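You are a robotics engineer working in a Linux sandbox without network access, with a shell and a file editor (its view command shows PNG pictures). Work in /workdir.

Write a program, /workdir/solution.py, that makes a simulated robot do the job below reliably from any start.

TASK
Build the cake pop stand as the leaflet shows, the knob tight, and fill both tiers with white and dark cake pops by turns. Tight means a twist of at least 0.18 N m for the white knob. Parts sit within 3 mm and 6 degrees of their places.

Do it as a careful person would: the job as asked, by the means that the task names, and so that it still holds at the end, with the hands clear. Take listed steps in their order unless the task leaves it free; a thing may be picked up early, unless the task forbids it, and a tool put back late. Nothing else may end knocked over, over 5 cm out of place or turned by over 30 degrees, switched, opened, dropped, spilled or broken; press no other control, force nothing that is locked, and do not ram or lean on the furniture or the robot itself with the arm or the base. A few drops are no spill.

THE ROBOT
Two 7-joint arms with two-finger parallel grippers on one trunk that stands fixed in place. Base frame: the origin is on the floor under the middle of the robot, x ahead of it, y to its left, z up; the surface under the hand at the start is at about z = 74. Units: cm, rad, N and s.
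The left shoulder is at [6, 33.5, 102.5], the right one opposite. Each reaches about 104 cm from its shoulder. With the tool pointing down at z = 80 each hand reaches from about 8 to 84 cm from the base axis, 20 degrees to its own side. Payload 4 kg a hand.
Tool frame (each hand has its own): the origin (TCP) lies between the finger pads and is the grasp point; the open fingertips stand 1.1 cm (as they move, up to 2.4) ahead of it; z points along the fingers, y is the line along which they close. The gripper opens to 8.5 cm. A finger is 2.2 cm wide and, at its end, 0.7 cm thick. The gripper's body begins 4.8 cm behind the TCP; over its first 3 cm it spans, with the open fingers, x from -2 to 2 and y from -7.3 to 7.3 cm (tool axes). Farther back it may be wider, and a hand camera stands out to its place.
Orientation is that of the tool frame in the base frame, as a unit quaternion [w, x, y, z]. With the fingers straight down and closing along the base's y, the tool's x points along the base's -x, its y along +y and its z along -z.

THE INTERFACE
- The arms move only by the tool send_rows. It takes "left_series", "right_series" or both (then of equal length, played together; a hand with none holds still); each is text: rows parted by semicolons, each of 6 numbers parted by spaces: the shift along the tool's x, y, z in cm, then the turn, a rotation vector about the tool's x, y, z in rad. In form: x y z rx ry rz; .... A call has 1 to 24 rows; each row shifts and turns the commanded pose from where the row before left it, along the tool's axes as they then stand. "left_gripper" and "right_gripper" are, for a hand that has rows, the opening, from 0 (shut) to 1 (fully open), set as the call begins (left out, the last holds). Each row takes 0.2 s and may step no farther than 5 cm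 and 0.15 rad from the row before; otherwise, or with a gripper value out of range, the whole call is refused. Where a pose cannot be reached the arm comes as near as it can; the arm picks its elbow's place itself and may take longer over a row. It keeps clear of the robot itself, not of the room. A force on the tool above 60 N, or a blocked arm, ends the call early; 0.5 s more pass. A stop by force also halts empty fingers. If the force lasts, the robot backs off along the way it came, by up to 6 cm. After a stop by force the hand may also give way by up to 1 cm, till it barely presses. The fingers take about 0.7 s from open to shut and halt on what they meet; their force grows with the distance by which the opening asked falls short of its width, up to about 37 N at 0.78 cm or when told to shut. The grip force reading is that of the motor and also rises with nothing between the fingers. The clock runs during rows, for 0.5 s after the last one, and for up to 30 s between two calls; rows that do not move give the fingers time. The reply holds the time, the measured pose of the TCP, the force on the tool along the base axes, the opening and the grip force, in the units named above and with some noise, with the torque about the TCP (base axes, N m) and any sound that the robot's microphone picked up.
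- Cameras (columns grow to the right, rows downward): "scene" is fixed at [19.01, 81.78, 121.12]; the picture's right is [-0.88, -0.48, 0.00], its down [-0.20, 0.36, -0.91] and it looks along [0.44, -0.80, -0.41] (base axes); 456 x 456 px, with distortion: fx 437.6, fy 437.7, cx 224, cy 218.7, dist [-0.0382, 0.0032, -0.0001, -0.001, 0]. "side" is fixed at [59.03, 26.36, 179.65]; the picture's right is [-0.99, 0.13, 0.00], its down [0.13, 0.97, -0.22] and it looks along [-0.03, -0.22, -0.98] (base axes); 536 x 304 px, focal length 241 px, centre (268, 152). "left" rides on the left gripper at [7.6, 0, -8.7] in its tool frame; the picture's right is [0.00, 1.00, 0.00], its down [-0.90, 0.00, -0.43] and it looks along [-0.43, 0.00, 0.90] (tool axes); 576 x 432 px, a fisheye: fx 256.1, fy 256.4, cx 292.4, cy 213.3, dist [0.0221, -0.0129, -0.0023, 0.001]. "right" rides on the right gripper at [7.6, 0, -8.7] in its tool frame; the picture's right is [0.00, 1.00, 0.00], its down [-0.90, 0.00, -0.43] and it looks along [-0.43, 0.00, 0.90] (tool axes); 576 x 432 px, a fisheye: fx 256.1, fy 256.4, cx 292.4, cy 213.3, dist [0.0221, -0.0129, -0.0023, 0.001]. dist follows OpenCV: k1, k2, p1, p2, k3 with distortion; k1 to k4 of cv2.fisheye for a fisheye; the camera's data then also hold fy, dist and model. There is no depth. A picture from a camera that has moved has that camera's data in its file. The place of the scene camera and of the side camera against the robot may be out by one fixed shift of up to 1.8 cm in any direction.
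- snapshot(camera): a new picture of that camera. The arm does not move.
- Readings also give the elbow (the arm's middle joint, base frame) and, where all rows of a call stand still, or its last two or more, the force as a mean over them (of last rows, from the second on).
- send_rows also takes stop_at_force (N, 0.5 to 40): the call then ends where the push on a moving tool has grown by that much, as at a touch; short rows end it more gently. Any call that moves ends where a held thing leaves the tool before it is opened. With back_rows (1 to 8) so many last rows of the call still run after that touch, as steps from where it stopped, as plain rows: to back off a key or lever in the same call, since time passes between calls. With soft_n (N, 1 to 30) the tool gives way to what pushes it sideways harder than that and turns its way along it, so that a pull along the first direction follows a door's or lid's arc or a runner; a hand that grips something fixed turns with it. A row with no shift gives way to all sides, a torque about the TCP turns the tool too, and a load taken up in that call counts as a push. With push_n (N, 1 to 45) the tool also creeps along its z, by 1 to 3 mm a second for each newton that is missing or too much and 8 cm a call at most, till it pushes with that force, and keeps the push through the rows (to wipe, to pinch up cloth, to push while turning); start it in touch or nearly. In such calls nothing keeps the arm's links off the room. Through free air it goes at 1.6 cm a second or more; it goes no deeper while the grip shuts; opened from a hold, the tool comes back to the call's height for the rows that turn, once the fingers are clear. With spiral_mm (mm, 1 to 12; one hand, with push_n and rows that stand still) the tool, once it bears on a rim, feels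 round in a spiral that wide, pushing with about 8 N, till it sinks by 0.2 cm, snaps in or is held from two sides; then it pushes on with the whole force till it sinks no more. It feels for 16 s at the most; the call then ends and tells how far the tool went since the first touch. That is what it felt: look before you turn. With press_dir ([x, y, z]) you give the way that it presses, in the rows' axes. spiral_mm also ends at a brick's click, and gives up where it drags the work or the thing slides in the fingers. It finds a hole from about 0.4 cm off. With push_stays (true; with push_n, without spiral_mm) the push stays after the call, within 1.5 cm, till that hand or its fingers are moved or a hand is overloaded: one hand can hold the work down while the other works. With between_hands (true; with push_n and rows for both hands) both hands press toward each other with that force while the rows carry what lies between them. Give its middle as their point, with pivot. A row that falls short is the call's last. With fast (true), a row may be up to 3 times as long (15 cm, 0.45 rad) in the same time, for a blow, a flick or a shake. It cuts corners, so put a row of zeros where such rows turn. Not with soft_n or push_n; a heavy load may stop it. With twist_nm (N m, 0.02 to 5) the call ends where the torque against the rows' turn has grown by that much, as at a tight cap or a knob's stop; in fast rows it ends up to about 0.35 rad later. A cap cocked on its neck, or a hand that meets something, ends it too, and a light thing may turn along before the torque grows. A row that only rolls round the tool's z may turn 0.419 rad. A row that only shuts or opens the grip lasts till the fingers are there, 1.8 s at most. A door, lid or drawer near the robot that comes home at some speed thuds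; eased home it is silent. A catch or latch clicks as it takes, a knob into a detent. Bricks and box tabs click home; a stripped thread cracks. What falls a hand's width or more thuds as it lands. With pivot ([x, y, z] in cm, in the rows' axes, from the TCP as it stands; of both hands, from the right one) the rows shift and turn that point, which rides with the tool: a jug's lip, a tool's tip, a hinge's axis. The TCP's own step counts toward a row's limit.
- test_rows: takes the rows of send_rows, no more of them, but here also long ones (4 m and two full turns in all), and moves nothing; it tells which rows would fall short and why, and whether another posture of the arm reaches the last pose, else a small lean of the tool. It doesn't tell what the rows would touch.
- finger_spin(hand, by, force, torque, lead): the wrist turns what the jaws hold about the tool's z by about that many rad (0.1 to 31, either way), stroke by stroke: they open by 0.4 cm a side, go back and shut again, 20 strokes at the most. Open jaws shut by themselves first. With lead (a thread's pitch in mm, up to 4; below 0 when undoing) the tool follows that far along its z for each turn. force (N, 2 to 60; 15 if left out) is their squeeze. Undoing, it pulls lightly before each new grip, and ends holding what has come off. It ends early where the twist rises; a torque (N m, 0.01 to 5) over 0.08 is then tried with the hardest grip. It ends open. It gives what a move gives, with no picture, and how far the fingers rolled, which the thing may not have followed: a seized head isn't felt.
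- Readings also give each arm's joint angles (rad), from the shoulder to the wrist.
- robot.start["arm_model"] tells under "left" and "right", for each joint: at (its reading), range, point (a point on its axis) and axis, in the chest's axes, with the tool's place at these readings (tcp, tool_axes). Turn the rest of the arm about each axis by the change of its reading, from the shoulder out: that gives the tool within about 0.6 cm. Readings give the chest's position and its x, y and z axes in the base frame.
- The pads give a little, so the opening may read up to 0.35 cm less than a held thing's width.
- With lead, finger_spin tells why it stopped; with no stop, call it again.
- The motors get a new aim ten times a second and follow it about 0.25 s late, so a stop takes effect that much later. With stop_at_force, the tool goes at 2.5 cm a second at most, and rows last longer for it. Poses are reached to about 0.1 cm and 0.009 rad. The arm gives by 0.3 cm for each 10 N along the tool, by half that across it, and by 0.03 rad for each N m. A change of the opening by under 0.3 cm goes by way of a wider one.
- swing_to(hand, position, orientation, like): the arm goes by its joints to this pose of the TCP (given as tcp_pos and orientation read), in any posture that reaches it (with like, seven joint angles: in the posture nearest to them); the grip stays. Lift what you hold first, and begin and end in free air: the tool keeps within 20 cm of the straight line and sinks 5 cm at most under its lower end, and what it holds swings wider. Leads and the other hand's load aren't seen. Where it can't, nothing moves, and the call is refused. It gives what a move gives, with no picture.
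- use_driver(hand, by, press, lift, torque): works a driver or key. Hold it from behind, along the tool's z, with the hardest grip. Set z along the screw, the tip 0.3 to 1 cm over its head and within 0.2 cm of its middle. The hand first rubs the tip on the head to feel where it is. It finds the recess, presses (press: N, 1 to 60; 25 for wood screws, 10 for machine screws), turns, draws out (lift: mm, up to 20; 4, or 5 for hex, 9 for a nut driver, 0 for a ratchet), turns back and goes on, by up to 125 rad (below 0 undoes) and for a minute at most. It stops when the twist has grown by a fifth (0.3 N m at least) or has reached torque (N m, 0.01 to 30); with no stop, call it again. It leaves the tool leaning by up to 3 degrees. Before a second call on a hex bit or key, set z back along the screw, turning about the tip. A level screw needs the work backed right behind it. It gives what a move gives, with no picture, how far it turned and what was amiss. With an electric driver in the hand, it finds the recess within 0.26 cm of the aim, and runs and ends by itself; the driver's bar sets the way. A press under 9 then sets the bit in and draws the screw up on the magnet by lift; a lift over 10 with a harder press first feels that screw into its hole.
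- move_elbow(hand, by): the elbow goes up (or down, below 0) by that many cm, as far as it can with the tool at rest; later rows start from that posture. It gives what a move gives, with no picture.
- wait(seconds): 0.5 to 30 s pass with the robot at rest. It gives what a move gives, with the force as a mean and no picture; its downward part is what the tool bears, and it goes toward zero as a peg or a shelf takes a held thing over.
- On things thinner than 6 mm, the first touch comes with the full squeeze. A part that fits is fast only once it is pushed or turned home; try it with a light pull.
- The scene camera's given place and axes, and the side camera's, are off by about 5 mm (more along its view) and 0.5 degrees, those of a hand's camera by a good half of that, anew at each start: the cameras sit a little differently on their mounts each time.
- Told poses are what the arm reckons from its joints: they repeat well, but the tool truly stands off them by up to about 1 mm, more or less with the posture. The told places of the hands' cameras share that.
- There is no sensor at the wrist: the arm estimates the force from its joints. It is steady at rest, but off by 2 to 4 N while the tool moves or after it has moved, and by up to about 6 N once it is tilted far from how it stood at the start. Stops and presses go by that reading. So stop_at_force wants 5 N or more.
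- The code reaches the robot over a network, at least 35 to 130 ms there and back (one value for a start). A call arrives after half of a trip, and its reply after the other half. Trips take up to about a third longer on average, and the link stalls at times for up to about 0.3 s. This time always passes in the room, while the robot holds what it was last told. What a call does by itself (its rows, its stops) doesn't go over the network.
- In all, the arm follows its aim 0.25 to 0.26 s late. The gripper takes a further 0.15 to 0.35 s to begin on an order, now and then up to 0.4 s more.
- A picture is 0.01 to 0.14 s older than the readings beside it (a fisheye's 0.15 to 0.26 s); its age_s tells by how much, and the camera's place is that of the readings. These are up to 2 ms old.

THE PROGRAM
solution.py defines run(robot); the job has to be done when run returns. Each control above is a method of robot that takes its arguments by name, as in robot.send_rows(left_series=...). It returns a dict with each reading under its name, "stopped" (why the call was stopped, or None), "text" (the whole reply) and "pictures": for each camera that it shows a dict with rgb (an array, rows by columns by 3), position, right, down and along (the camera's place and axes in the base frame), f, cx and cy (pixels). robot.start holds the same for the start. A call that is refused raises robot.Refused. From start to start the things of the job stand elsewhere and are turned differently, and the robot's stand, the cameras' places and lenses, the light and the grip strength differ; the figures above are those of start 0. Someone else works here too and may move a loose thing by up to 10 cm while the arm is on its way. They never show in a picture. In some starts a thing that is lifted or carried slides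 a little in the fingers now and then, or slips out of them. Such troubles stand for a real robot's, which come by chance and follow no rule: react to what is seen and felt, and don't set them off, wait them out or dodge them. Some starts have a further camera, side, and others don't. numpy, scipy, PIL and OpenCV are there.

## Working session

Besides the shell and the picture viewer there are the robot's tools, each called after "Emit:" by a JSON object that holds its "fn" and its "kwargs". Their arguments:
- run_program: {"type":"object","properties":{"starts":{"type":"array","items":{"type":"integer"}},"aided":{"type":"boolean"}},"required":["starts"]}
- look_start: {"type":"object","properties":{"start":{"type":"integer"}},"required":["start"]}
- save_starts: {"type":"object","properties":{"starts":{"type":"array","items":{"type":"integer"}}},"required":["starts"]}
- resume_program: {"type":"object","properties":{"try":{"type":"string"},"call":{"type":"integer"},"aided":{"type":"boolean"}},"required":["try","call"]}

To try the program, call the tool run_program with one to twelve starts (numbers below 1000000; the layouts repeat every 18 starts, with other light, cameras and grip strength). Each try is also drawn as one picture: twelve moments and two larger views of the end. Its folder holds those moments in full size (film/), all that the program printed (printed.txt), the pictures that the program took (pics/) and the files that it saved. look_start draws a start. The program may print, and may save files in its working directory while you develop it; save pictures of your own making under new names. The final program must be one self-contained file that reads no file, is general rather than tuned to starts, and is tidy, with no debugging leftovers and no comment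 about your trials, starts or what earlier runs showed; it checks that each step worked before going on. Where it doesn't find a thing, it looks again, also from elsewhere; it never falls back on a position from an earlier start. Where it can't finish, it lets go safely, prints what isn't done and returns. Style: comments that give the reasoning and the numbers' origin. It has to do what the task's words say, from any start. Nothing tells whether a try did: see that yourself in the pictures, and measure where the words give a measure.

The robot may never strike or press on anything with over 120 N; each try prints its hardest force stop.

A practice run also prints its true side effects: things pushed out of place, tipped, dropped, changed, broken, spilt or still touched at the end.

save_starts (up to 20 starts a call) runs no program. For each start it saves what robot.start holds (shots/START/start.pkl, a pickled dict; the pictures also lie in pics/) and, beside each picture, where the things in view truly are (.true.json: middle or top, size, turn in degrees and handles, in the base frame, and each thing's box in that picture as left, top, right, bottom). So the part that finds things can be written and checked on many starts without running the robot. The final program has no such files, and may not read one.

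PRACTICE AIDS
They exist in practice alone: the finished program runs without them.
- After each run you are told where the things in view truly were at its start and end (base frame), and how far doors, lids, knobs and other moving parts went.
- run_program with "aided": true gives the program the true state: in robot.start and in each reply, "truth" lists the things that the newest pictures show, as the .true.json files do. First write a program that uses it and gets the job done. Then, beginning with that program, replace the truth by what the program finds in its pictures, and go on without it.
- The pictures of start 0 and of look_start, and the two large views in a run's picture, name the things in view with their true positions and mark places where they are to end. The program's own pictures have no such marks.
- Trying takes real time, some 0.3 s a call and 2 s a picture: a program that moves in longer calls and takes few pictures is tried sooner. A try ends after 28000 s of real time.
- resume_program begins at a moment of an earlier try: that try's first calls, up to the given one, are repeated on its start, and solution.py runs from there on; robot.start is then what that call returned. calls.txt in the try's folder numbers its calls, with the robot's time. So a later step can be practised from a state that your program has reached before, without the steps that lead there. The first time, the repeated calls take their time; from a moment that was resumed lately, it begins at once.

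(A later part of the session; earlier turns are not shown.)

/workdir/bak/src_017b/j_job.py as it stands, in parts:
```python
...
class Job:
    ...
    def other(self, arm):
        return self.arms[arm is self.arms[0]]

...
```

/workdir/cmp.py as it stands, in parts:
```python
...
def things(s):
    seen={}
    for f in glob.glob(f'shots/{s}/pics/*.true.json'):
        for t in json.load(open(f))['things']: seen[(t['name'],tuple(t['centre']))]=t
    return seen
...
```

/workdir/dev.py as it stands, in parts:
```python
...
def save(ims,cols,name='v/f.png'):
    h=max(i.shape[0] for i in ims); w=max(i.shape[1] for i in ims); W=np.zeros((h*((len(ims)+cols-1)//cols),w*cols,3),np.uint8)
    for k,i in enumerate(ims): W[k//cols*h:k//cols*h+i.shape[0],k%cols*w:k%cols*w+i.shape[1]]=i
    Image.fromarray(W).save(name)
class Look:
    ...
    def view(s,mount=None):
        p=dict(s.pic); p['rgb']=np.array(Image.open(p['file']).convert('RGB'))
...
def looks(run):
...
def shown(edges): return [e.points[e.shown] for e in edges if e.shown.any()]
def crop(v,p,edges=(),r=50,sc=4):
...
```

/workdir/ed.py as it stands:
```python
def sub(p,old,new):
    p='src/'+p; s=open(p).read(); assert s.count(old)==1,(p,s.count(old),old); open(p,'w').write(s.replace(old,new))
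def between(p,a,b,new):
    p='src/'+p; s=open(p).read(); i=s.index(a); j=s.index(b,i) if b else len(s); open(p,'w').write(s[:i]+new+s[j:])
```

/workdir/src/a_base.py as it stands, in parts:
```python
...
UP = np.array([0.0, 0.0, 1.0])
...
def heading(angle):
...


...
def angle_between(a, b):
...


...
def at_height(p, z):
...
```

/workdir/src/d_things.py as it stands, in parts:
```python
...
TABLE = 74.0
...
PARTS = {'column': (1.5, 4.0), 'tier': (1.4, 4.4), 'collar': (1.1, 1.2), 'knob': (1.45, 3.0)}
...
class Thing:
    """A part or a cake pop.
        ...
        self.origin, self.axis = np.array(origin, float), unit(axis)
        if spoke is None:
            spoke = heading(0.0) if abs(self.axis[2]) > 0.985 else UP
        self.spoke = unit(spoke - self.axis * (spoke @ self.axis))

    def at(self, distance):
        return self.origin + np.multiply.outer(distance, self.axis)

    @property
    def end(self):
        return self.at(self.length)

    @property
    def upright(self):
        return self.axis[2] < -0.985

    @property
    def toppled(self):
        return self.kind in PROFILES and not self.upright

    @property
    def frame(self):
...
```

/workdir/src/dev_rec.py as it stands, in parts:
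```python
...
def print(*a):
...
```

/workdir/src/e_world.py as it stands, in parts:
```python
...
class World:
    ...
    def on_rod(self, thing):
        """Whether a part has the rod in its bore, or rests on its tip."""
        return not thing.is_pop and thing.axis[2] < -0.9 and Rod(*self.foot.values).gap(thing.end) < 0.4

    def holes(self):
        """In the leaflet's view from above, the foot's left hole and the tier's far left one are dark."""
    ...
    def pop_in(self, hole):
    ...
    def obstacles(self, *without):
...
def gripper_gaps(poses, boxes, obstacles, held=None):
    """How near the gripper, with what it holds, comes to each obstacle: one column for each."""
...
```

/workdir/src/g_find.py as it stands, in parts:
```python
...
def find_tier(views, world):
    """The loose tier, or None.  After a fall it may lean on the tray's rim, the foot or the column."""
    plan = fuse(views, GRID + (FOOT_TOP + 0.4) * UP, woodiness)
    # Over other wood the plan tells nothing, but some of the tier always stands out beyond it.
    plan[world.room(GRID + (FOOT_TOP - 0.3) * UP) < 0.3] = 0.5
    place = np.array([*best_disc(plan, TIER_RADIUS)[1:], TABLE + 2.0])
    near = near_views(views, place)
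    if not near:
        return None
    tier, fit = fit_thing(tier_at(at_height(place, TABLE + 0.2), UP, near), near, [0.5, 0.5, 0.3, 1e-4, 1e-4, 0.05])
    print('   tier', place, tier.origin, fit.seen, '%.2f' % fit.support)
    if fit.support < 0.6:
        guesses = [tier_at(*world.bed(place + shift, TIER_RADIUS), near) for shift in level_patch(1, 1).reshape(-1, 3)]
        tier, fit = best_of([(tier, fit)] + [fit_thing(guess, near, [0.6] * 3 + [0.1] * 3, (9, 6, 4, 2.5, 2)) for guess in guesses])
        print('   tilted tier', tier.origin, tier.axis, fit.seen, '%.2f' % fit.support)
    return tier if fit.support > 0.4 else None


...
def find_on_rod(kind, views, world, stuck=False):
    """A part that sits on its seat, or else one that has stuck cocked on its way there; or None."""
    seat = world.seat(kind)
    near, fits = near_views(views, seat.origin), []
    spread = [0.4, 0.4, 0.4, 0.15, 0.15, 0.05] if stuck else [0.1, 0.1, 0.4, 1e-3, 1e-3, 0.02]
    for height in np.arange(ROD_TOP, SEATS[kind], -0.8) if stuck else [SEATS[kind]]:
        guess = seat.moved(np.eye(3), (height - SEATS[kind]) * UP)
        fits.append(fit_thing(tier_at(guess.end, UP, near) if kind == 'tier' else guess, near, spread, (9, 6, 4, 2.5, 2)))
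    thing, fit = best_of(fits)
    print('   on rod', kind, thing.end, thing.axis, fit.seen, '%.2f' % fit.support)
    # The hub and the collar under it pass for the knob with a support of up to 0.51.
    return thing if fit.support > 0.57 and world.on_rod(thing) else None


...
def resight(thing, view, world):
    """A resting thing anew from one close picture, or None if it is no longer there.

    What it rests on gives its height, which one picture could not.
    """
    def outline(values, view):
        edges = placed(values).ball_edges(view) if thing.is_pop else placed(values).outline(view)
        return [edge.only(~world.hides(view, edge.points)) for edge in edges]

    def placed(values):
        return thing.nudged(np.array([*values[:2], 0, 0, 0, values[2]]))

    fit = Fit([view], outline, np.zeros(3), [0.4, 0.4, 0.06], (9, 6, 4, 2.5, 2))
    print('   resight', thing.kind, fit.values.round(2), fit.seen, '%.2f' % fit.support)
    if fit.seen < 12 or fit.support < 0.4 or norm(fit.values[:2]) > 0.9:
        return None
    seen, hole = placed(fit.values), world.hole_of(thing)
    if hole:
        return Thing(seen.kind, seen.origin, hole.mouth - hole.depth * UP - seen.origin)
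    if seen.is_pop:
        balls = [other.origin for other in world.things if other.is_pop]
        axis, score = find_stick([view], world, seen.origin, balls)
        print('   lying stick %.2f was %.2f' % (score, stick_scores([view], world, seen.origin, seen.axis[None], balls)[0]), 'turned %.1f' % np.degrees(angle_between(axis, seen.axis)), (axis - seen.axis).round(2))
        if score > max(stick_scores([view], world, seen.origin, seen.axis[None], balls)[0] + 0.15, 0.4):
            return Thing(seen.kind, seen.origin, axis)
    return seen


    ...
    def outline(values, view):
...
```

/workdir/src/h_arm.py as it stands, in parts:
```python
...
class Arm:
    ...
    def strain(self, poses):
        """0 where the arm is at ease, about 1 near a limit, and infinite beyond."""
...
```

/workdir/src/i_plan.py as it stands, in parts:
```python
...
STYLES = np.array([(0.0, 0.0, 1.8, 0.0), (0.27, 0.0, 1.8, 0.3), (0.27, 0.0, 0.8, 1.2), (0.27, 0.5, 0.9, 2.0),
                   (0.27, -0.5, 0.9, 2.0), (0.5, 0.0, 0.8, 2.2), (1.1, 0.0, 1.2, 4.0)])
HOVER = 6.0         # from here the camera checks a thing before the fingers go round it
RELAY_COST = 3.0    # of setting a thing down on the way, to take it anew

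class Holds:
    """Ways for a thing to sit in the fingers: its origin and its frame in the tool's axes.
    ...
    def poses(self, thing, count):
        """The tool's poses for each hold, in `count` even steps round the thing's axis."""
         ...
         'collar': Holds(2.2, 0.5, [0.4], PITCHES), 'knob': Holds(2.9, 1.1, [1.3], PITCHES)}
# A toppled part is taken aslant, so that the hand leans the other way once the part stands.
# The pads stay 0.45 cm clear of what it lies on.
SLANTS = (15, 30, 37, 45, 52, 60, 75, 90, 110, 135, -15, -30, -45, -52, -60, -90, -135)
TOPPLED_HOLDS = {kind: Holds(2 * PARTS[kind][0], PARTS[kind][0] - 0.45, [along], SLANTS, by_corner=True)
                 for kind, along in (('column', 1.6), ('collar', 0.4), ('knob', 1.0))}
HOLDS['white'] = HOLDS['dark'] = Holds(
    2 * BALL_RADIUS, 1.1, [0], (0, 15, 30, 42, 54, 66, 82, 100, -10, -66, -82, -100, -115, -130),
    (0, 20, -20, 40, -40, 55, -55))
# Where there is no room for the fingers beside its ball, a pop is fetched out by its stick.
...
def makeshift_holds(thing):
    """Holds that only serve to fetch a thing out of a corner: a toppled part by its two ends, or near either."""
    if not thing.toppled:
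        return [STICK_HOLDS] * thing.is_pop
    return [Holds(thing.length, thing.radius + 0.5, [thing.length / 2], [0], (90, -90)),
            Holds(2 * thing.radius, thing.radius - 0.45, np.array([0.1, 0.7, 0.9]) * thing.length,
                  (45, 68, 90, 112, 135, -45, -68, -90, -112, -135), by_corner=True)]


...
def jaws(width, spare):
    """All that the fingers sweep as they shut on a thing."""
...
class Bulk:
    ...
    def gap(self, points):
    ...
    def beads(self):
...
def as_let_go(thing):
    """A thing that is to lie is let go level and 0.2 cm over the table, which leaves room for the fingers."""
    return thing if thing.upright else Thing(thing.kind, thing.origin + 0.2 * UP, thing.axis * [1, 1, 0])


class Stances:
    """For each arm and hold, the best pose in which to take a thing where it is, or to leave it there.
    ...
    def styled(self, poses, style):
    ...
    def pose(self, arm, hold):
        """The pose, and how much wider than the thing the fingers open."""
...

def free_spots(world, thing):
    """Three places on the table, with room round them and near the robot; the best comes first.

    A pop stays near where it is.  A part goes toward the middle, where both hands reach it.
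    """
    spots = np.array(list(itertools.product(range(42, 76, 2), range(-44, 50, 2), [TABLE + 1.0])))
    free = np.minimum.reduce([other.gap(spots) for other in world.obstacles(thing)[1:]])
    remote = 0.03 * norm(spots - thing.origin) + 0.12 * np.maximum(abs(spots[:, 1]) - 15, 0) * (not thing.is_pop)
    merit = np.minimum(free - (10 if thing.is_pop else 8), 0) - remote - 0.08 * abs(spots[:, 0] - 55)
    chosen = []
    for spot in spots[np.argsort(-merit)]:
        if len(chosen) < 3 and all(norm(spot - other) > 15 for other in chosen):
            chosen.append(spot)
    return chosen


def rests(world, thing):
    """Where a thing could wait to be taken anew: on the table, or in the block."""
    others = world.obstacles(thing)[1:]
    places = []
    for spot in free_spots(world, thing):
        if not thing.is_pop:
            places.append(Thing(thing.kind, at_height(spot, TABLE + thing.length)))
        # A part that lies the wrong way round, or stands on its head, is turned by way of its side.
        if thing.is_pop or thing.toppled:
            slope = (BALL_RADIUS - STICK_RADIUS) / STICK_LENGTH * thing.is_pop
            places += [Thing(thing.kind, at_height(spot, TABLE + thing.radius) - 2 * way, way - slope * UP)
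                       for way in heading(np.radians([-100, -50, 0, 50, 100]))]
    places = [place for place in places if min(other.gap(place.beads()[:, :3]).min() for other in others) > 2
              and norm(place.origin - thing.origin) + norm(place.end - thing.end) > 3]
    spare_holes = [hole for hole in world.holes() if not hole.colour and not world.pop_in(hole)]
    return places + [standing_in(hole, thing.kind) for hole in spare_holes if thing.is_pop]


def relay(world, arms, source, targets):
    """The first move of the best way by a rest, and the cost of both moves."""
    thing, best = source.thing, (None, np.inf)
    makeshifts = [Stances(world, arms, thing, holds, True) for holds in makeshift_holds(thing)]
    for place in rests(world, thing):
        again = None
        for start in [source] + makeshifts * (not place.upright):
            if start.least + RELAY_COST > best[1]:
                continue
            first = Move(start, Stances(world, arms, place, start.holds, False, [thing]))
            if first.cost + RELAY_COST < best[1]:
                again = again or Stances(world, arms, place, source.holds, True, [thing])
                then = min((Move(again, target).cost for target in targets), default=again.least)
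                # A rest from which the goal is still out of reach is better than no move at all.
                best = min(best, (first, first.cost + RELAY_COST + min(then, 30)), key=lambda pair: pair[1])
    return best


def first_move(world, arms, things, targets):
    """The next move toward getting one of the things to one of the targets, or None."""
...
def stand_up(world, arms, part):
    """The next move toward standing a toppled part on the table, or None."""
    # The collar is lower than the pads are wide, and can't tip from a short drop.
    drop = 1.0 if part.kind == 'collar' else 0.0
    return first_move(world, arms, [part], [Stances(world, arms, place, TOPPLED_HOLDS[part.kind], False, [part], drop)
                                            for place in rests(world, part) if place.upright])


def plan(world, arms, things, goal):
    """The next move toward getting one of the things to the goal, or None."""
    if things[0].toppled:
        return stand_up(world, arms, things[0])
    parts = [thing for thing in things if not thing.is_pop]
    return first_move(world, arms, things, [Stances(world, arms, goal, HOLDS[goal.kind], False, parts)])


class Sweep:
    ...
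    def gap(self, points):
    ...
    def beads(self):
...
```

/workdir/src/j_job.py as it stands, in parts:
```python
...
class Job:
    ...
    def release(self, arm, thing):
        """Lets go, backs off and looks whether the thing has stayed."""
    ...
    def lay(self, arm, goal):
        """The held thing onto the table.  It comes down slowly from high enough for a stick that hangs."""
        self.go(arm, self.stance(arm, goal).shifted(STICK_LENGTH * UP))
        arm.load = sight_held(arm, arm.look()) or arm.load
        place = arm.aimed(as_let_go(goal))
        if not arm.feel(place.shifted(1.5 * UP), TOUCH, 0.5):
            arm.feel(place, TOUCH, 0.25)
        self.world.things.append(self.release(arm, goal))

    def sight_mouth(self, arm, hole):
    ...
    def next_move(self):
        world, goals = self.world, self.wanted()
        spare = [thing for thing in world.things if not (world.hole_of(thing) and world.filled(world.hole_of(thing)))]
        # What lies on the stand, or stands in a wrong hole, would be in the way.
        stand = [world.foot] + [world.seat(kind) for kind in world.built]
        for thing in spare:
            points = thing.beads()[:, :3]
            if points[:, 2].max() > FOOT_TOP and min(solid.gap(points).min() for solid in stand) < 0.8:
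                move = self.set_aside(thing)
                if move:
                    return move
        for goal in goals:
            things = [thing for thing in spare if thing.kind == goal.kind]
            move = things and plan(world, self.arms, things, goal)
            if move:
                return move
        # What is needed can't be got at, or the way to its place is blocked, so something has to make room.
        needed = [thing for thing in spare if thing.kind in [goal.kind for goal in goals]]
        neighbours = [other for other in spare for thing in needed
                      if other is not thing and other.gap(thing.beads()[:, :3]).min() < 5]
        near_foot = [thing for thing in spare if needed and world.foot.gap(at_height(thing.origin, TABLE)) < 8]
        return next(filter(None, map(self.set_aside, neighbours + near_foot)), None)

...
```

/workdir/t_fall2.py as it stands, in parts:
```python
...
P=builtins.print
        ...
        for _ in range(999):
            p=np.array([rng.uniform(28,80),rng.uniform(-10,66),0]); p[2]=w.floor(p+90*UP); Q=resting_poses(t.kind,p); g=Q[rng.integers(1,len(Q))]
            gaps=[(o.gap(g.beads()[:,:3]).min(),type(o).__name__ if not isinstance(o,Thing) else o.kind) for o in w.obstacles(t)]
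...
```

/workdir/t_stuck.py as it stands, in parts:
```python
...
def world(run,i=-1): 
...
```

```bash
cd /workdir; export OMP_NUM_THREADS=1; grep -h "tilted tier\|   tier\|on rod" runs/020_start{88,89,90,91,93,95,98,99}/dev.txt | awk '$NF>0.38 && !($2=="tier" && $NF>0.9)' | cut -c1-120; grep -A3 "upper tier is not\|closed to\|column is not where" runs/020_start{93,89,92}/dev.txt | cut -c1-150 | head -0; for n in 93 89 92; do grep -B4 "upper tier is not\|closed to\|column is not where" runs/020_start$n/dev.txt | cut -c1-150; done
cat > /tmp/t.py <<'EOF'
import sys; sys.path.insert(0,'/workdir')
from t_stuck import *
for run in ('020_start91','020_start93'):
    w=world(run); t=next(t for t in w.things if t.kind=='knob')
    for H in makeshift_holds(t):
        S=Stances(w,j.arms,t,H,True); P(run,S.costs.min(0).round(1))
        ps=H.poses(t,24); ok=(angle_between(ps.ahead,-UP)<1.22)&np.isfinite(np.minimum(*[a.strain(ps) for a in j.arms])); q=ps[ok]
        for st in (0,2,3,4,5):
            g=gripper_gaps(S.styled(q,st),jaws(H.width,STYLES[st,2]),S.obstacles); i=g.min(1).argmax(); P('  style',st,'best gap %.2f'%g[i].min(),type(S.obstacles[g[i].argmin()]).__name__,q[i].ahead,end=';')
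        P()
    P([(p.origin.round(0),p.upright) for p in rests(w,t)][:3])
EOF
python3 /tmp/t.py
```

```text
160/50     tier [58.25 23.25 76.  ] [58.37 23.43 79.27] 446 0.76
157/50     tilted tier [66.24 28.86 80.31] [-0.1  -0.3  -0.95] 493 0.78
182/57     on rod knob [ 0.16 -0.05 -0.76 -0.   -0.    0.  ] 204 0.54
 78/27     on rod column [-0.09  0.02  0.1   0.    0.    0.  ] 328 0.92
182/61     on rod collar [-0.01  0.02  0.41  0.    0.    0.  ] 177 0.59
347/120    on rod knob [-0.11  0.07 -0.08  0.    0.    0.  ] 158 0.40
157/50     tier [59.25  7.5  76.  ] [59.28  7.38 79.22] 463 0.44
157/50     tilted tier [58.97  8.19 80.08] [ 0.03 -0.28 -0.96] 455 0.81
209/67     tier [42.75 -5.25 76.  ] [42.26 -5.44 78.22] 492 0.84
275/87     on rod collar [-0.05  0.05  0.3  -0.    0.   -0.  ] 191 0.57
303/99     on rod collar [-0.11  0.05  0.1   0.    0.   -0.  ] 151 0.61
303/99     on rod knob [-0.08  0.07 -0.77  0.   -0.   -0.  ] 142 0.47
343/113    on rod knob [-0.06  0.01 -0.7   0.    0.    0.  ] 142 0.51
441/135    on rod knob [-0.01  0.06  0.34  0.   -0.   -0.  ] 218 0.46
478/149    on rod knob [ 0.02  0.06  0.05  0.   -0.    0.  ] 179 0.42
506/161    on rod knob [-0.07 -0.02 -0.69  0.   -0.   -0.  ] 142 0.53
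534/173    on rod knob [ 0.13 -0.02  0.12  0.   -0.    0.  ] 141 0.44
184/57     on rod knob [-0.09 -0.03 -0.52 -0.    0.   -0.  ] 231 0.54
 78/27     on rod column [-0.02 -0.02  0.06  0.   -0.   -0.  ] 264 0.93
119/41     tier [63.25 33.75 76.  ] [63.17 33.88 79.5 ] 422 0.47
119/41     tilted tier [63.35 34.73 80.21] [-0.07 -0.31 -0.95] 416 0.97
159/55     tier [63.25 34.5  76.  ] [63.14 34.33 79.5 ] 419 0.47
159/55     tilted tier [62.99 35.27 80.07] [ 0.04 -0.3  -0.95] 421 0.94
263/84     on rod knob [-0.02  0.03 -0.65  0.   -0.    0.  ] 96 0.49
116/36     on rod tier [ 0.04 -0.01 -0.11 -0.    0.    0.01] 421 0.80
273/81     on rod knob [ 0.08 -0.08  0.56 -0.    0.    0.  ] 178 0.88
170/53     held tier [-0.    0.04  0.    0.02] [0.04 0.02 0.   0.01] 72 0.83 -0.40
175/54     resight tier [-0.04  0.05 -0.01] 74 0.86
175/54  tier [ 42.  -12.   78.4] -> [58.8 -5.7 85.2] right pitch 0 yaw 0 style 1 cost 1.1
180/55     resight tier [-0.28 -0.02  0.04] 102 0.05
181/55  Trouble: the upper tier is not where it was.
240/74  collar [61.2 45.8 75.5] -> [50.  34.  75.2] left pitch 30 yaw 0 style 1 cost 3.7
245/75     resight collar [-0.14 -0.09 -0.  ] 42 0.57
248/76     resight collar [ 0.04 -0.08 -0.  ] 30 0.47
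251/76     opening 0.0
253/76  Trouble: the fingers closed to 0.0 cm on the brass collar.
 55/17     resight white [0.11 0.5  0.  ] 48 0.65
 55/17     lying stick 0.71 was 0.68 turned 0.4 [ 0.   -0.   -0.01]
 55/17  column [69.2 28.5 78.4] -> [64.1 10.5 80.8] left pitch 30 yaw 0 style 0 cost 1.3
 60/18     resight column [ 0.37  0.02 -0.  ] 68 0.14
 61/18  Trouble: the white column is not where it was.
020_start91 [4.7 3.5]
  style 0 best gap -0.50 Foot [-0.  0. -1.];  style 2 best gap 0.03 Foot [-0.  0. -1.];  style 3 best gap 0.03 Foot [-0.  0. -1.];  style 4 best gap 0.03 Foot [-0.  0. -1.];  style 5 best gap 0.48 Foot [-0.  0. -1.];
020_start91 [inf inf inf inf inf inf inf inf inf inf inf inf inf inf inf inf inf inf inf inf inf inf inf inf inf inf inf inf inf inf]
  style 0 best gap -0.37 Foot [ 0.32 -0.72 -0.61];  style 2 best gap -0.11 Foot [ 0.32 -0.72 -0.61];  style 3 best gap 0.04 Thing [ 0.32 -0.72 -0.61];  style 4 best gap 0.04 Thing [ 0.32 -0.72 -0.61];  style 5 best gap -0.11 Foot [ 0.32 -0.72 -0.61];
[(array([46., 14., 77.]), np.True_), (array([46., 16., 75.]), np.False_), (array([45., 16., 75.]), np.False_)]
020_start93 [inf inf]
  style 0 best gap -4.01 Leaflet [ 0.15 -0.85 -0.5 ];  style 2 best gap -3.81 Leaflet [ 0.15 -0.85 -0.5 ];  style 3 best gap -3.62 Leaflet [ 0.15 -0.85 -0.5 ];  style 4 best gap -3.62 Leaflet [ 0.15 -0.85 -0.5 ];  style 5 best gap -3.58 Leaflet [ 0.15 -0.85 -0.5 ];
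020_start93 [inf inf inf inf inf inf inf inf inf inf inf inf inf inf inf inf inf inf inf inf inf inf inf inf inf inf inf inf inf inf]
  style 0 best gap -0.92 Bench [ 0.45 -0.39 -0.8 ];  style 2 best gap -0.52 Bench [ 0.45 -0.39 -0.8 ];  style 3 best gap -0.37 Bench [ 0.45 -0.39 -0.8 ];  style 4 best gap -0.37 Bench [ 0.45 -0.39 -0.8 ];  style 5 best gap -0.29 Bench [ 0.45 -0.39 -0.8 ];
[(array([44., 16., 77.]), np.True_), (array([44., 18., 75.]), np.False_), (array([43., 18., 75.]), np.False_)]
```

```bash
cd /workdir; export OMP_NUM_THREADS=1; cat > /tmp/e1.py <<'EOF'
from ed import *
sub('i_plan.py','Holds(thing.length, thing.radius + 0.5,','Holds(thing.length, thing.radius - 0.45,')
sub('i_plan.py','''    spare_holes = [hole for hole in world.holes() if not hole.colour and not world.pop_in(hole)]
''','''    # A pop that stood near a fallen part would be in the way again.
    spare_holes = [hole for hole in world.holes() if not hole.colour and not world.pop_in(hole)
                   and all(other.is_pop or other.gap(hole.mouth) > ELBOW_ROOM for other in world.things)]
''')
sub('i_plan.py','''RELAY_COST = 3.0 ''','''ELBOW_ROOM = 9.0    # what stands this near to a thing may keep the hand's body from it
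RELAY_COST = 3.0 ''')
sub('j_job.py','''        neighbours = [other for other in spare for thing in needed
                      if other is not thing and other.gap(thing.beads()[:, :3]).min() < 5]
''','''        neighbours = [other for reach in (ELBOW_ROOM / 2, ELBOW_ROOM) for other in spare for thing in needed
                      if other is not thing and other.gap(thing.beads()[:, :3]).min() < reach]
''')
sub('j_job.py','''map(self.set_aside, neighbours + near_foot))''','''map(self.set_aside, dict.fromkeys(neighbours + near_foot)))''')
sub('g_find.py','''    # The hub and the collar under it pass for the knob with a support of up to 0.51.
    return thing if fit.support > 0.57 and world.on_rod(thing) else None
''','''    # The hub and the collar pass for a knob with a support of up to 0.55, and the best of many guesses has to do better too.
    return thing if fit.support > (0.65 if stuck or kind == 'knob' else 0.45) and world.on_rod(thing) else None
''')
sub('g_find.py','return tier if fit.support > 0.4 else None','return tier if fit.support > 0.55 else None')
EOF
PYTHONPATH=. python3 /tmp/e1.py; sed -n '/212\/62/,/373\/113/p' runs/020_start89/dev.txt | grep -v "part knob\|survey\|hidden" | cut -c1-150
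cat > /tmp/t.py <<'EOF'
import sys; sys.path.insert(0,'/workdir')
from dev import *
L=looks('020_start89'); ims=[]
for i in (75,76,89,90,91,92,93,94):
    l=L[i]; v=l.view(); t=l.about.get('thing') or l.arm.load
    tr=[x for x in l.truth or [] if 'collar' in x['name']]; print(i,l.caller,t.at(.6),t.axis,[(x['centre'],x.get('turn')) for x in tr],l.arm.pose.tcp,l.arm.pose.ahead,l.arm.opening)
    ims.append(crop(v,t.at(.6),shown(t.outline(v)),50,3))
save(ims,4)
EOF
python3 /tmp/t.py
```

```text
212/62  Trouble: DEV let go of the collar at [60. 45. 92.].
240/74     part collar [61.37 46.36 75.5 ] [0.34 0.94 0.  ] 204 0.68 [61.42 46.37 75.54] [0.44 0.89 0.14] 0.74
240/74     on rod collar [ 0.03 -0.05  0.55 -0.   -0.   -0.  ] 159 0.15
240/74  collar [61.2 45.8 75.5] -> [50.  34.  75.2] left pitch 30 yaw 0 style 1 cost 3.7
245/75     resight collar [-0.14 -0.09 -0.  ] 42 0.57
248/76     resight collar [ 0.04 -0.08 -0.  ] 30 0.47
251/76     opening 0.0
253/76  Trouble: the fingers closed to 0.0 cm on the brass collar.
282/88     part collar [61.98 47.64 75.5 ] [0.99 0.16 0.  ] 210 0.66 [61.97 47.63 75.61] [0.99 0.14 0.02] 0.65
282/88     on rod collar [ 0.02 -0.02  0.56 -0.   -0.    0.  ] 159 0.13
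282/88  collar [61.4 47.5 75.5] -> [48.3 38.  75.1] left pitch 90 yaw 0 style 0 cost 4.2
286/89     resight collar [-0.13 -0.02 -0.01] 42 0.76
289/90     resight collar [-0.03  0.04 -0.01] 30 0.80
292/90     opening 2.19
295/91     held collar [ 0.02 -0.04 -0.   -0.  ] [0.08 0.06 0.   0.06] 15 1.00 -0.61
300/92     resight collar [-0.29  0.06  0.  ] 42 0.69
300/92  collar [48.1 38.  75.1] -> [42.  18.  75.2] left pitch 30 yaw 0 style 1 cost 2.9
303/93     resight collar [ 0.   -0.06 -0.  ] 42 0.96
306/94     resight collar [-0.    0.06 -0.  ] 30 0.90
309/94     opening 2.19
311/94  Trouble: the brass collar has left the left hand.
340/106    part collar [51.98 41.33 74.6 ] [-0. -0. -1.] 176 0.85 [51.97 41.35 74.63] [-0.09 -0.05 -0.99] 0.83
340/106    on rod collar [ 0.04 -0.04  0.58 -0.   -0.   -0.  ] 159 0.16
340/106 collar [52.  41.3 75.2] -> [61.7 16.7 86.4] left pitch 0 yaw 0 style 1 cost 2.4
344/107    resight collar [-0.11  0.    0.  ] 43 0.86
347/108    resight collar [-0.07 -0.02  0.  ] 30 0.80
350/108    opening 2.19
353/109    held collar [0.03 0.04 0.   0.  ] [0.08 0.06 0.   0.06] 16 0.94 -0.07
353/109    slab [-0.05  0.08  0.  ] 83 0.90
355/110    held collar [ 0.    0.01  0.   -0.  ] [0.08 0.06 0.   0.06] 16 1.00 0.02
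355/110    slab [-0.    0.01 -0.  ] 83 0.88
357/110    entry 1.12 False [-0.3 -0.4 -1. ]
358/110    sink -0.03 False [-1.  -1.1  1.4]
361/111    resight collar [ 0.01 -0.04  0.  ] 42 0.76
361/111 knob [73.5 33.  77.4] -> [61.7 16.8 89.4] left pitch 0 yaw 0 style 0 cost 3.6
364/112    resight knob [-0.06  0.02  0.  ] 46 0.91
367/113    resight knob [-0.01  0.04  0.  ] 46 0.75
370/113    opening 2.83
373/113 Trouble: DEV let go of the knob at [73. 33. 84.].
75 reach<take [61.37 46.36 75.5 ] [0.34 0.94 0.  ] [([61.2, 46.3, 75.4], None)] [59.03 39.88 80.15] [ 0.29  0.81 -0.5 ] 4.0
76 reach<take [61.23 46.27 75.5 ] [0.34 0.94 0.  ] [([61.2, 46.3, 75.4], None)] [60.1  43.46 77.89] [ 0.3   0.81 -0.5 ] 4.0
89 reach<take [61.98 47.64 75.5 ] [0.99 0.16 0.  ] [([61.8, 47.6, 75.4], None)] [61.81 47.72 83.27] [ 0.  0. -1.] 4.05
90 reach<take [61.85 47.61 75.5 ] [0.99 0.15 0.  ] [([61.8, 47.6, 75.4], None)] [61.64 47.56 78.67] [ 0.  0. -1.] 4.05
91 lay<put [48.18 37.39 84.87] [-0.18 -0.98  0.  ] [([48.2, 37.4, 84.9], None)] [48.24 37.61 86.62] [-0.01 -0.   -1.  ] 2.16
92 release<lay [48.24 37.38 75.1 ] [-0.17 -0.98  0.  ] [([47.9, 37.4, 75.0], None)] [48.4  37.57 81.05] [-0.01  0.   -1.  ] 3.24
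93 reach<take [47.96 37.44 75.1 ] [-0.17 -0.99  0.  ] [([47.9, 37.4, 75.0], None)] [49.11 44.3  79.8 ] [-0.15 -0.85 -0.5 ] 4.05
94 reach<take [47.96 37.38 75.1 ] [-0.17 -0.98  0.  ] [([47.9, 37.4, 75.0], None)] [48.42 40.34 77.5 ] [-0.15 -0.86 -0.5 ] 4.05
```

View /workdir/v/f.png

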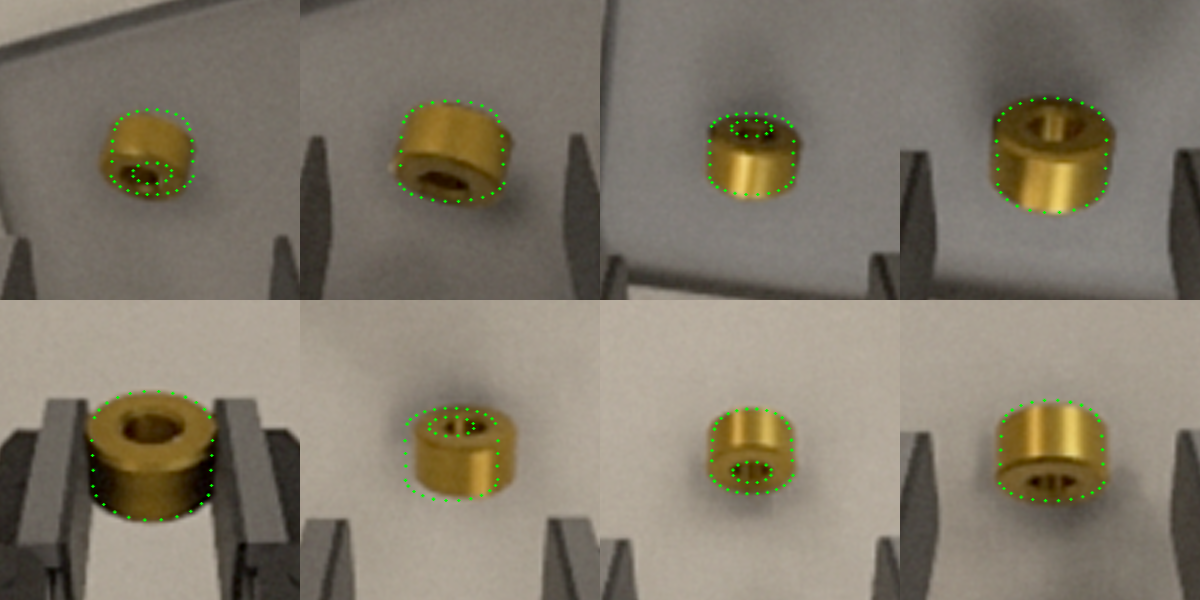

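```bash
cd /workdir; for n in 88 89 90 91 92 93 94 95 96 97 98 99; do echo "== $n"; grep -h "DEV let\|^.\{8\}\(column\|collar\|knob\|tier\) \|Trouble" runs/020_start$n/dev.txt | sed 's/^.\{8\}//; s/Trouble: DEV let go of the/DROP/; s/ yaw -\?0//; s/  */ /g' | awk '/DROP/{p=1} p' | grep -v "> \[.* \(80.8\|85.2\|86.4\|89.4\)\] .*pitch -\?\(0\|15\) style [01]" | uniq | head -9 | cut -c1-100 | tr '\n' '|'; echo; done
```

```text
== 88
DROP column at [55. 9. 92.].|column [55.5 7.6 80.8] -> [ 42. -10. 78.] right pitch 15 style 0 cost 2.3|column [ 42.1 -10. 78. ] -> [56.6 6. 80.8] right pitch 30 style 0 cost 1.0|DROP tier at [58. 25. 92.].|DROP collar at [48. 19. 91.].|
== 89
DROP column at [73. 28. 91.].|column [65.3 33.7 75.9] -> [50. 34. 78.] left pitch 45 style 1 cost 3.1|column [50. 33.8 78. ] -> [61.9 16.4 80.8] left pitch 30 style 0 cost 1.0|DROP tier at [67. 31. 92.].|tier [66.2 28.9 80.3] -> [48. 4. 78.4] left pitch 0 style 1 cost 0.9|DROP collar at [60. 45. 92.].|collar [61.2 45.8 75.5] -> [50. 34. 75.2] left pitch 30 style 1 cost 3.7|Trouble: the fingers closed to 0.0 cm on the brass collar.|collar [61.4 47.5 75.5] -> [48.3 38. 75.1] left pitch 90 style 0 cost 4.2|
== 90
DROP tier at [62. 29. 92.].|DROP knob at [60. 7. 92.].|knob [45.1 -9.9 75.4] -> [44. 28. 77.] left pitch 45 style 1 cost 3.5|
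== 91
DROP column at [64. 11. 89.].|DROP tier at [71. 35. 92.].|DROP collar at [63. 11. 89.].|knob [77.1 25.7 77.4] -> [46. 14. 77.] left pitch -15 style 1 cost 3.9|DROP knob at [64. 11. 89.].|
== 92
DROP column at [65. 23. 92.].|column [51.7 22.7 78. ] -> [64.1 10.5 80.8] left pitch 30 style 0 cost 1.0|DROP tier at [65. 18. 92.].|
== 93
DROP column at [53. 5. 91.].|column [64.8 10.2 75.9] -> [44. 26. 78.] left pitch 45 style 3 cost 5.0|column [44. 26.1 78. ] -> [58.8 -5.8 80.8] left pitch 30 style 0 cost 1.0|DROP tier at [59. 8. 92.].|tier [59. 8.2 80.1] -> [ 42. -12. 78.4] left pitch 0 style 1 cost 0.9|Trouble: the upper tier is not where it was.|collar [70.7 29.8 75.6] -> [58.8 -5.7 86.4] left pitch 0 style 6 cost 7.9|DROP collar at [59. -6. 89.].|DROP knob at [69. 14. 87.].|
== 94
DROP column at [65. 17. 92.].|
== 95
DROP tier at [65. 36. 84.].|DROP knob at [67. 20. 92.].|knob [67.2 13. 75.4] -> [44.3 28. 75.4] left pitch 90 style 1 cost 4.3|knob [44.3 27.9 75.4] -> [42. -4. 77.] right pitch 37 style 1 cost 2.9|
== 96
DROP column at [57. 19. 92.].|column [45. 21.9 75.5] -> [50. 30. 78.] left pitch 37 style 3 cost 4.8|column [50. 30.1 78. ] -> [62.2 0.5 80.8] left pitch 30 style 0 cost 1.0|DROP tier at [63. 6. 92.].|tier [63.9 16.1 80.8] -> [50. 14. 78.4] left pitch 0 style 1 cost 0.8|Trouble: the upper tier is not where it was.|tier [63.9 16.1 80.8] -> [50. 14. 78.4] left pitch 0 style 1 cost 0.8|Trouble: the upper tier is not where it was.|tier [63.9 16.1 80.9] -> [50. 14. 78.4] left pitch 0 style 1 cost 1.1|
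== 97
DROP column at [64. 21. 91.].|column [66.2 24.8 80.8] -> [48. 12. 78.] left pitch 15 style 0 cost 0.2|column [48. 11.8 78. ] -> [63.5 21.1 80.8] left pitch 30 style 0 cost 1.0|DROP tier at [64. 21. 89.].|
== 98
DROP column at [62. 22. 92.].|DROP tier at [63. 34. 92.].|tier [63.3 34.7 80.2] -> [ 50. -12. 78.4] left pitch 0 style 1 cost 0.9|Trouble: the upper tier has left the left hand.|tier [63. 35.3 80.1] -> [ 50. -12. 78.4] left pitch 0 style 1 cost 0.9|DROP knob at [72. 34. 92.].|knob [65.6 32.2 77. ] -> [ 50. -12. 77.] left pitch 0 style 6 cost 5.3|
== 99
DROP tier at [62. 16. 92.].|DROP collar at [63. 19. 92.].|knob [73.4 33.1 77.4] -> [ 42. -16. 77.] left pitch 0 style 1 cost 2.2|collar [70.8 31.5 75.5] -> [48.3 32. 75.1] left pitch 75 style 2 cost 5.8|collar [48.4 31.7 75.1] -> [44. 14. 75.2] left pitch 30 style 1 cost 3.0|DROP knob at [62. 16. 89.].|
```

```bash
cd /workdir; export OMP_NUM_THREADS=1; cat > /tmp/e1.py <<'EOF'
from ed import *
between('i_plan.py','# A toppled part is taken aslant',"HOLDS['white'] = ",'''# A toppled part is taken aslant, so that the hand leans the other way once the part stands.
# The pads stay 0.45 cm clear of what it lies on.  The collar is too small to be held by a corner.
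SLANTS = (15, 30, 37, 45, 52, 60, 75, 90, 110, 135, -15, -30, -45, -52, -60, -90, -135)
TOPPLED_HOLDS = {kind: Holds(2 * PARTS[kind][0], PARTS[kind][0] - 0.45, [along], slants, by_corner=True)
                 for kind, along, slants in (('column', 1.6, SLANTS), ('knob', 1.0, SLANTS),
                                             ('collar', 0.4, (70, 80, 90, 110, -70, -80, -90, -110)))}
COLLAR_TILT = np.radians(35)    # let go like this it falls flat, for its balance point is at 59 degrees
''')
sub('i_plan.py','''    return thing if thing.upright else Thing(''','''    return thing if thing.steep else Thing(''')
sub('d_things.py','''    @property
    def toppled(self):''','''    @property
    def steep(self):
        return self.axis[2] < -0.7

    @property
    def toppled(self):''')
sub('e_world.py','thing.axis[2] < -0.9 and','thing.steep and')
sub('i_plan.py','''            places.append(Thing(thing.kind, at_height(spot, TABLE + thing.length)))
''','''            places.append(standing_on(spot, thing.kind))
        if thing.toppled and thing.kind == 'collar':
            axes = heading(np.radians([120, 180, 240])) * np.sin(COLLAR_TILT) - UP * np.cos(COLLAR_TILT)
            places += [Thing('collar', at_height(spot, TABLE + 2.1), axis) for axis in axes]    # 0.5 cm clear
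''')
sub('i_plan.py','''def free_spots(''','''def standing_on(spot, kind):
    return Thing(kind, at_height(spot, TABLE + PARTS[kind][1]))


def free_spots(''')
sub('i_plan.py','makeshifts * (not place.upright)','makeshifts * (not place.steep)')
between('i_plan.py','    # The collar is lower than the pads are wide','def plan(','''    return first_move(world, arms, [part], [Stances(world, arms, place, TOPPLED_HOLDS[part.kind], False, [part])
                                            for place in rests(world, part) if place.steep])


''')
sub('j_job.py','''        self.world.things.append(self.release(arm, goal))
''','''        settled = standing_on(goal.at(goal.length / 2), goal.kind) if goal.steep else goal
        self.world.things.append(self.release(arm, settled))
''')
sub('g_find.py','''[0.4, 0.4, 0.06], (9''','''[0.4, 0.4, 0.15 if thing.toppled else 0.06], (9''')
EOF
PYTHONPATH=. python3 /tmp/e1.py; sed -i 's/p\[2\]=w.floor(p+90\*UP)/p[2]=w.floor(p[None]+90*UP)[0]/' t_fall.py t_fall2.py; cat > /tmp/t.py <<'EOF'
import sys; sys.path.insert(0,'/workdir')
from t_stuck import *
for run,i in (('020_start88',-1),('020_start91',-1),('020_start93',-1),('020_start89',75),('020_start89',93)):
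    w=world(run,i); t0=time.time(); m=j.next_move(); P(run,m and (m.thing.kind,m.thing.origin,m.goal.origin,m.goal.axis,m.arm.side,m.width,m.dbg,round(m.cost,1)),time.time()-t0)
EOF
(timeout 200 python3 t_fall.py 3 0 6 14 9 5 > /tmp/f3.txt 2>&1 &);  python3 /tmp/t.py; sleep 45; cat /tmp/f3.txt
```

```text
020_start88 ('collar', array([50.85, 14.84, 75.2 ]), array([56.59,  5.9 , 86.4 ]), array([-0., -0., -1.]), 'right', 2.2, (array([0., 0., 1.]), np.int64(3)), np.float64(5.0)) 0.26353025436401367
020_start91 ('knob', array([69.42, 15.54, 78.25]), array([50.35, 28.03, 75.45]), array([-0.17,  0.98,  0.  ]), 'left', 3.0, (array([ 0., -1.,  0.]), np.int64(1)), np.float64(6.3)) 2.1894705295562744
020_start93 ('dark', array([ 69.46, -22.59,  84.  ]), array([ 55.43, -22.41,  84.  ]), array([-0., -0., -1.]), 'right', 3.1, (array([0., 0., 1.]), np.int64(0)), np.float64(0.1)) 9.610902309417725
020_start89 ('collar', array([61.16, 45.8 , 75.5 ]), array([44. , 20. , 76.1]), array([-0.29, -0.5 , -0.82]), 'left', 2.2, (array([0.94, 0.  , 0.34]), np.int64(1)), np.float64(4.1)) 0.45903635025024414
020_start89 ('collar', array([48.06, 38.03, 75.1 ]), array([42. , 18. , 76.1]), array([-0.29, -0.5 , -0.82]), 'left', 2.2, (array([0.94, 0.  , 0.34]), np.int64(1)), np.float64(4.1)) 0.44117236137390137
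0 [] coll(58,-3,77.9>75.1)l p-45 s4 c6.0 | colu(31,9,75.5>78.0)r p-60 s4 c8.7 | coll(42,10,75.1>76.1)r p70 s1 c3.9 | knob(48,28,75.4>77.0)l p37 s1 c3.3
6 [] colu(57,47,75.5>78.0)l p45 s3 c5.6 | coll(77,12,75.1>76.1)l p70 s5 c7.6 | knob(28,65,75.4>77.0)l p-45 s1 c3.7
14 [] colu(43,59,75.5>78.0)l p-45 s1 c3.3 | coll(58,26,75.5>76.1)l p70 s1 c4.9 | knob(31,44,75.4>77.0)l p-45 s1 c3.1
/workdir/src/j_job.py:610: RuntimeWarning: invalid value encountered in arcsin
  print(move.thing.kind, move.thing.origin.round(1), '->', move.goal.origin.round(1), move.arm.side, 'pitch %.0f yaw %.0f style %d cost %.1f' % (np.degrees(np.arctan2(u[0], u[2])), np.degrees(np.arcsin(u[1])), move.dbg[1], move.cost))
9 [] knob(61,13,76.8>75.4)l p135 s0 c4.2 | whit(68,5,75.6>75.6)l p-112 s0 c3.5 | colu(46,-4,75.5>78.0)l p-52 s1 c4.0 | coll(76,6,75.1>75.1)l p0 s1 c8.4 | coll(50,0,75.1>76.1)r p70 s1 c3.8 | knob(48,24,75.4>77.0)r p45 s1 c3.0
```

```bash
cd /workdir; for a in "020_start93 360 414" "019_start76 255 302" "019_start80 460 505" "019_start87 335 366"; do set -- $a; echo "== $1"; awk -v a=$2 -v b=$3 '{split($0,x,"/"); n=x[1]+0} n>=a && n<=b' runs/$1/dev.txt | grep -v "  survey\| sink\|  slab\|hidden\|  part" | cut -c1-125 | tail -n 17; awk -v a=$2 -v b=$3 '{split($0,x,"/"); n=x[1]+0} n>=a && n<=b && /sink/{printf "%s ",$3}' runs/$1/dev.txt; echo; done; grep -B3 "foot is not" runs/019_start87/dev.txt | cut -c1-140
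```

```text
== 020_start93
367/119    resight dark [-0.02 -0.05  0.  ] 48 0.50
370/119    opening 3.08
374/120    held dark [ 0.02  0.04 -0.    0.  ] [0.08 0.06 0.   0.06] 28 0.75 0.58
374/120    stick 0.41 0.78 [-0.  0.] 20 0.80 0.08 turned 5.2
378/121    held dark [-0.01  0.    0.    0.  ] [0.08 0.07 0.   0.06] 27 0.78 0.64
378/121    stick 0.50 0.30 [-0.02 -0.01] 20 0.85 -0.03 turned 5.9
378/121    touch True [ 0. -0.  0.]
379/121    hole [-0.1  0.   0. ] 0.63
392/122    held dark [-0.08 -0.11  0.    0.  ] [0.07 0.07 0.   0.06] 27 0.63 -1.21
392/122    stick 0.01 0.86 [ 0.01 -0.01] 20 0.59 -0.11 turned 6.7
392/122    touch True [ 0.   -0.    0.01]
393/122    hole [-0.09  0.02  0.  ] 0.63
409/123    held dark [ 0.06  0.06 -0.    0.  ] [0.08 0.07 0.   0.06] 28 0.61 -0.29
409/123    stick 0.02 0.90 [ 0.   -0.01] 19 0.38 -0.01 turned 8.4
409/123    touch False [ 0.59 -0.02  1.35]
410/123    hole [-0.07  0.05  0.  ] 0.70
414/123 Trouble: the stick does not go into the hole in the block.
3.03 3.02 2.97 3.01 2.94 2.85 -0.87 -0.88 
== 019_start76
261/48     resight white [-0.02 -0.02  0.  ] 48 0.77
264/48     opening 2.91
268/49     held white [-0.  0. -0.  0.] [0.09 0.05 0.   0.06] 26 0.80 0.29
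268/49     stick 0.54 0.89 [0. 0.] 20 0.80 0.07 turned 4.3
272/50     held white [ 0.    0.02 -0.    0.  ] [0.09 0.05 0.   0.06] 26 0.85 0.61
272/50     stick 0.07 0.91 [ 0.01 -0.01] 19 0.59 0.01 turned 5.1
272/50     touch False [ 0.51 -0.12  1.37]
273/50     hole [ 0.05 -0.08  0.  ] 0.82
286/51     held white [ 0.01  0.03 -0.    0.  ] [0.09 0.05 0.   0.06] 26 0.86 0.71
286/51     stick 0.00 0.92 [-0.   -0.01] 20 0.44 0.05 turned 4.6
286/51     touch False [ 0.55 -0.13  1.47]
287/51     hole [ 0.03 -0.09  0.  ] 0.83
297/52     held white [ 0.    0.03 -0.    0.  ] [0.09 0.05 0.   0.06] 26 0.81 0.85
297/52     stick 0.00 0.93 [ 0.01 -0.01] 19 0.54 0.02 turned 6.0
297/52     touch False [ 0.51 -0.12  1.38]
298/52     hole [ 0.05 -0.08  0.  ] 0.80
302/52  Trouble: the stick does not go into the hole in the tier.
1.98 1.94 1.95 1.85 -0.95 -0.90 
== 019_start80
463/79     resight dark [ 0.08 -0.25  0.  ] 48 0.79
466/79     opening 2.96
469/80     held dark [-0.02 -0.02  0.    0.  ] [0.09 0.05 0.   0.06] 26 0.73 0.37
469/80     stick 0.41 0.93 [ 0.01 -0.01] 20 0.75 0.13 turned 4.5
473/81     held dark [-0.01 -0.01  0.    0.  ] [0.09 0.05 0.   0.06] 26 0.88 0.40
473/81     stick 0.56 0.69 [ 0.02 -0.01] 20 0.75 0.02 turned 12.8
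473/81     touch True [-0.12  0.08 -0.3 ]
474/81     hole [-0.01 -0.02  0.  ] 0.77
487/82     held dark [-0.05 -0.09 -0.    0.  ] [0.09 0.04 0.   0.06] 27 0.70 1.37
487/82     stick 0.00 0.90 [ 0.02 -0.  ] 20 0.65 0.13 turned 8.1
487/82     touch False [ 0.31 -0.14  1.39]
488/82     hole [-0.02 -0.03  0.  ] 0.76
499/83     held dark [-0.02  0.   -0.    0.  ] [0.09 0.04 0.   0.06] 27 0.67 1.32
499/83     stick 0.00 0.92 [-0.01 -0.01] 20 0.50 0.07 turned 7.9
499/83     touch False [ 0.32 -0.14  1.42]
500/83     hole [-0.05 -0.06  0.  ] 0.79
505/83  Trouble: the stick does not go into the hole in the foot.
1.62 1.54 1.44 1.45 1.39 1.31 1.21 -0.86 
== 019_start87
338/61     held dark [0. 0. 0. 0.] [0.09 0.05 0.   0.06] 28 0.89 -0.27
338/61     stick 0.72 0.71 [-0.01  0.  ] 20 0.90 0.08 turned 0.2
338/61     touch True [0.   0.   0.01]
339/61     hole [0.1  0.14 0.  ] 0.73
344/62     resight dark [0.17 0.6  0.  ] 48 0.63
344/62  dark [ 62.3 -14.   84. ] -> [56.7  3.1 90.7] right pitch -10 yaw -0 style 0 cost 0.4
347/63     resight dark [-0.02  0.12  0.  ] 48 0.67
350/64     resight dark [-0.03 -0.06  0.  ] 48 0.65
353/64     opening 3.15
356/65     held dark [-0.   -0.02  0.    0.  ] [0.09 0.05 0.   0.06] 28 0.71 -0.80
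356/65     stick 0.72 0.76 [-0.01  0.01] 20 0.75 0.17 turned 3.9
360/66     held dark [ 0.   -0.02  0.    0.  ] [0.08 0.05 0.   0.06] 28 0.75 -1.04
360/66     stick 0.85 0.76 [-0.   -0.01] 20 1.00 0.16 turned 3.9
360/66     touch True [-0.03  0.   -0.08]
361/66     hole [-0.04 -0.03  0.  ] 0.74
366/67     resight dark [0.08 0.04 0.  ] 48 0.37
366/67  Trouble: the dark cake pop did not stay where it was put.
-0.01 -0.02 
296/43     held dark [-0.01 -0.04  0.    0.  ] [0.09 0.05 0.   0.06] 26 0.85 -0.74
296/43     stick 0.86 0.69 [-0.   -0.01] 20 1.00 0.40 turned 0.2
296/43     slab [ 0.   -0.24 -0.  ] 75 0.19
296/43  Trouble: the foot is not where it was.
```

```bash
cd /workdir; export OMP_NUM_THREADS=1; cat > /tmp/t.py <<'EOF'
import sys; sys.path.insert(0,'/workdir')
from dev import *
ims=[]
for run,I in (('020_start93',(120,121,122,123)),('019_start76',(49,50,51,52)),('019_start80',(80,81,82,83))):
  L=looks(run)
  for i in I:
    l=L[i]; v=l.view(); t=l.arm.load
    n=L[i+1].arm.held if L[i+1].arm.held else None
    print(run,i,l.caller,l.arm.held.axis,l.arm.pose.ahead,t.end)
    ims.append(crop(v,t.at(7),[t.at(np.linspace(3,9.45,4))],50,3))
save(ims,4)
EOF
python3 /tmp/t.py
```

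```text
020_start93 120 look_at_load<bring [-0.    0.02  1.  ] [ 0.    0.01 -1.  ] [ 55.29 -36.44  79.4 ]
020_start93 121 look_at_load<sight_mouth [0.09 0.02 1.  ] [-0.09  0.02 -1.  ] [ 55.46 -35.36  77.59]
020_start93 122 look_at_load<sight_mouth [0.09 0.02 1.  ] [-0.08  0.02 -1.  ] [ 55.58 -35.3   77.51]
020_start93 123 look_at_load<sight_mouth [0.09 0.02 1.  ] [-0.08  0.02 -1.  ] [ 55.57 -35.26  76.31]
019_start76 49 look_at_load<bring [-0.17 -0.34  0.93] [-0.13 -0.36 -0.92] [63.02 19.06 84.96]
019_start76 50 look_at_load<sight_mouth [-0.11 -0.39  0.92] [-0.19 -0.35 -0.92] [61.98 19.22 81.83]
019_start76 51 look_at_load<sight_mouth [-0.11 -0.39  0.92] [-0.19 -0.35 -0.92] [61.96 19.23 81.74]
019_start76 52 look_at_load<sight_mouth [-0.11 -0.39  0.92] [-0.19 -0.35 -0.92] [61.8  19.1  81.83]
019_start80 80 look_at_load<bring [-0.17  0.33  0.93] [ 0.17  0.33 -0.93] [55.49 17.58 78.67]
019_start80 81 look_at_load<sight_mouth [-0.11  0.38  0.92] [ 0.12  0.37 -0.92] [54.93 16.48 76.87]
019_start80 82 look_at_load<sight_mouth [-0.28  0.23  0.93] [ 0.27  0.24 -0.93] [54.88 16.51 75.36]
019_start80 83 look_at_load<sight_mouth [-0.28  0.23  0.93] [ 0.26  0.24 -0.93] [54.71 16.5  75.37]
```

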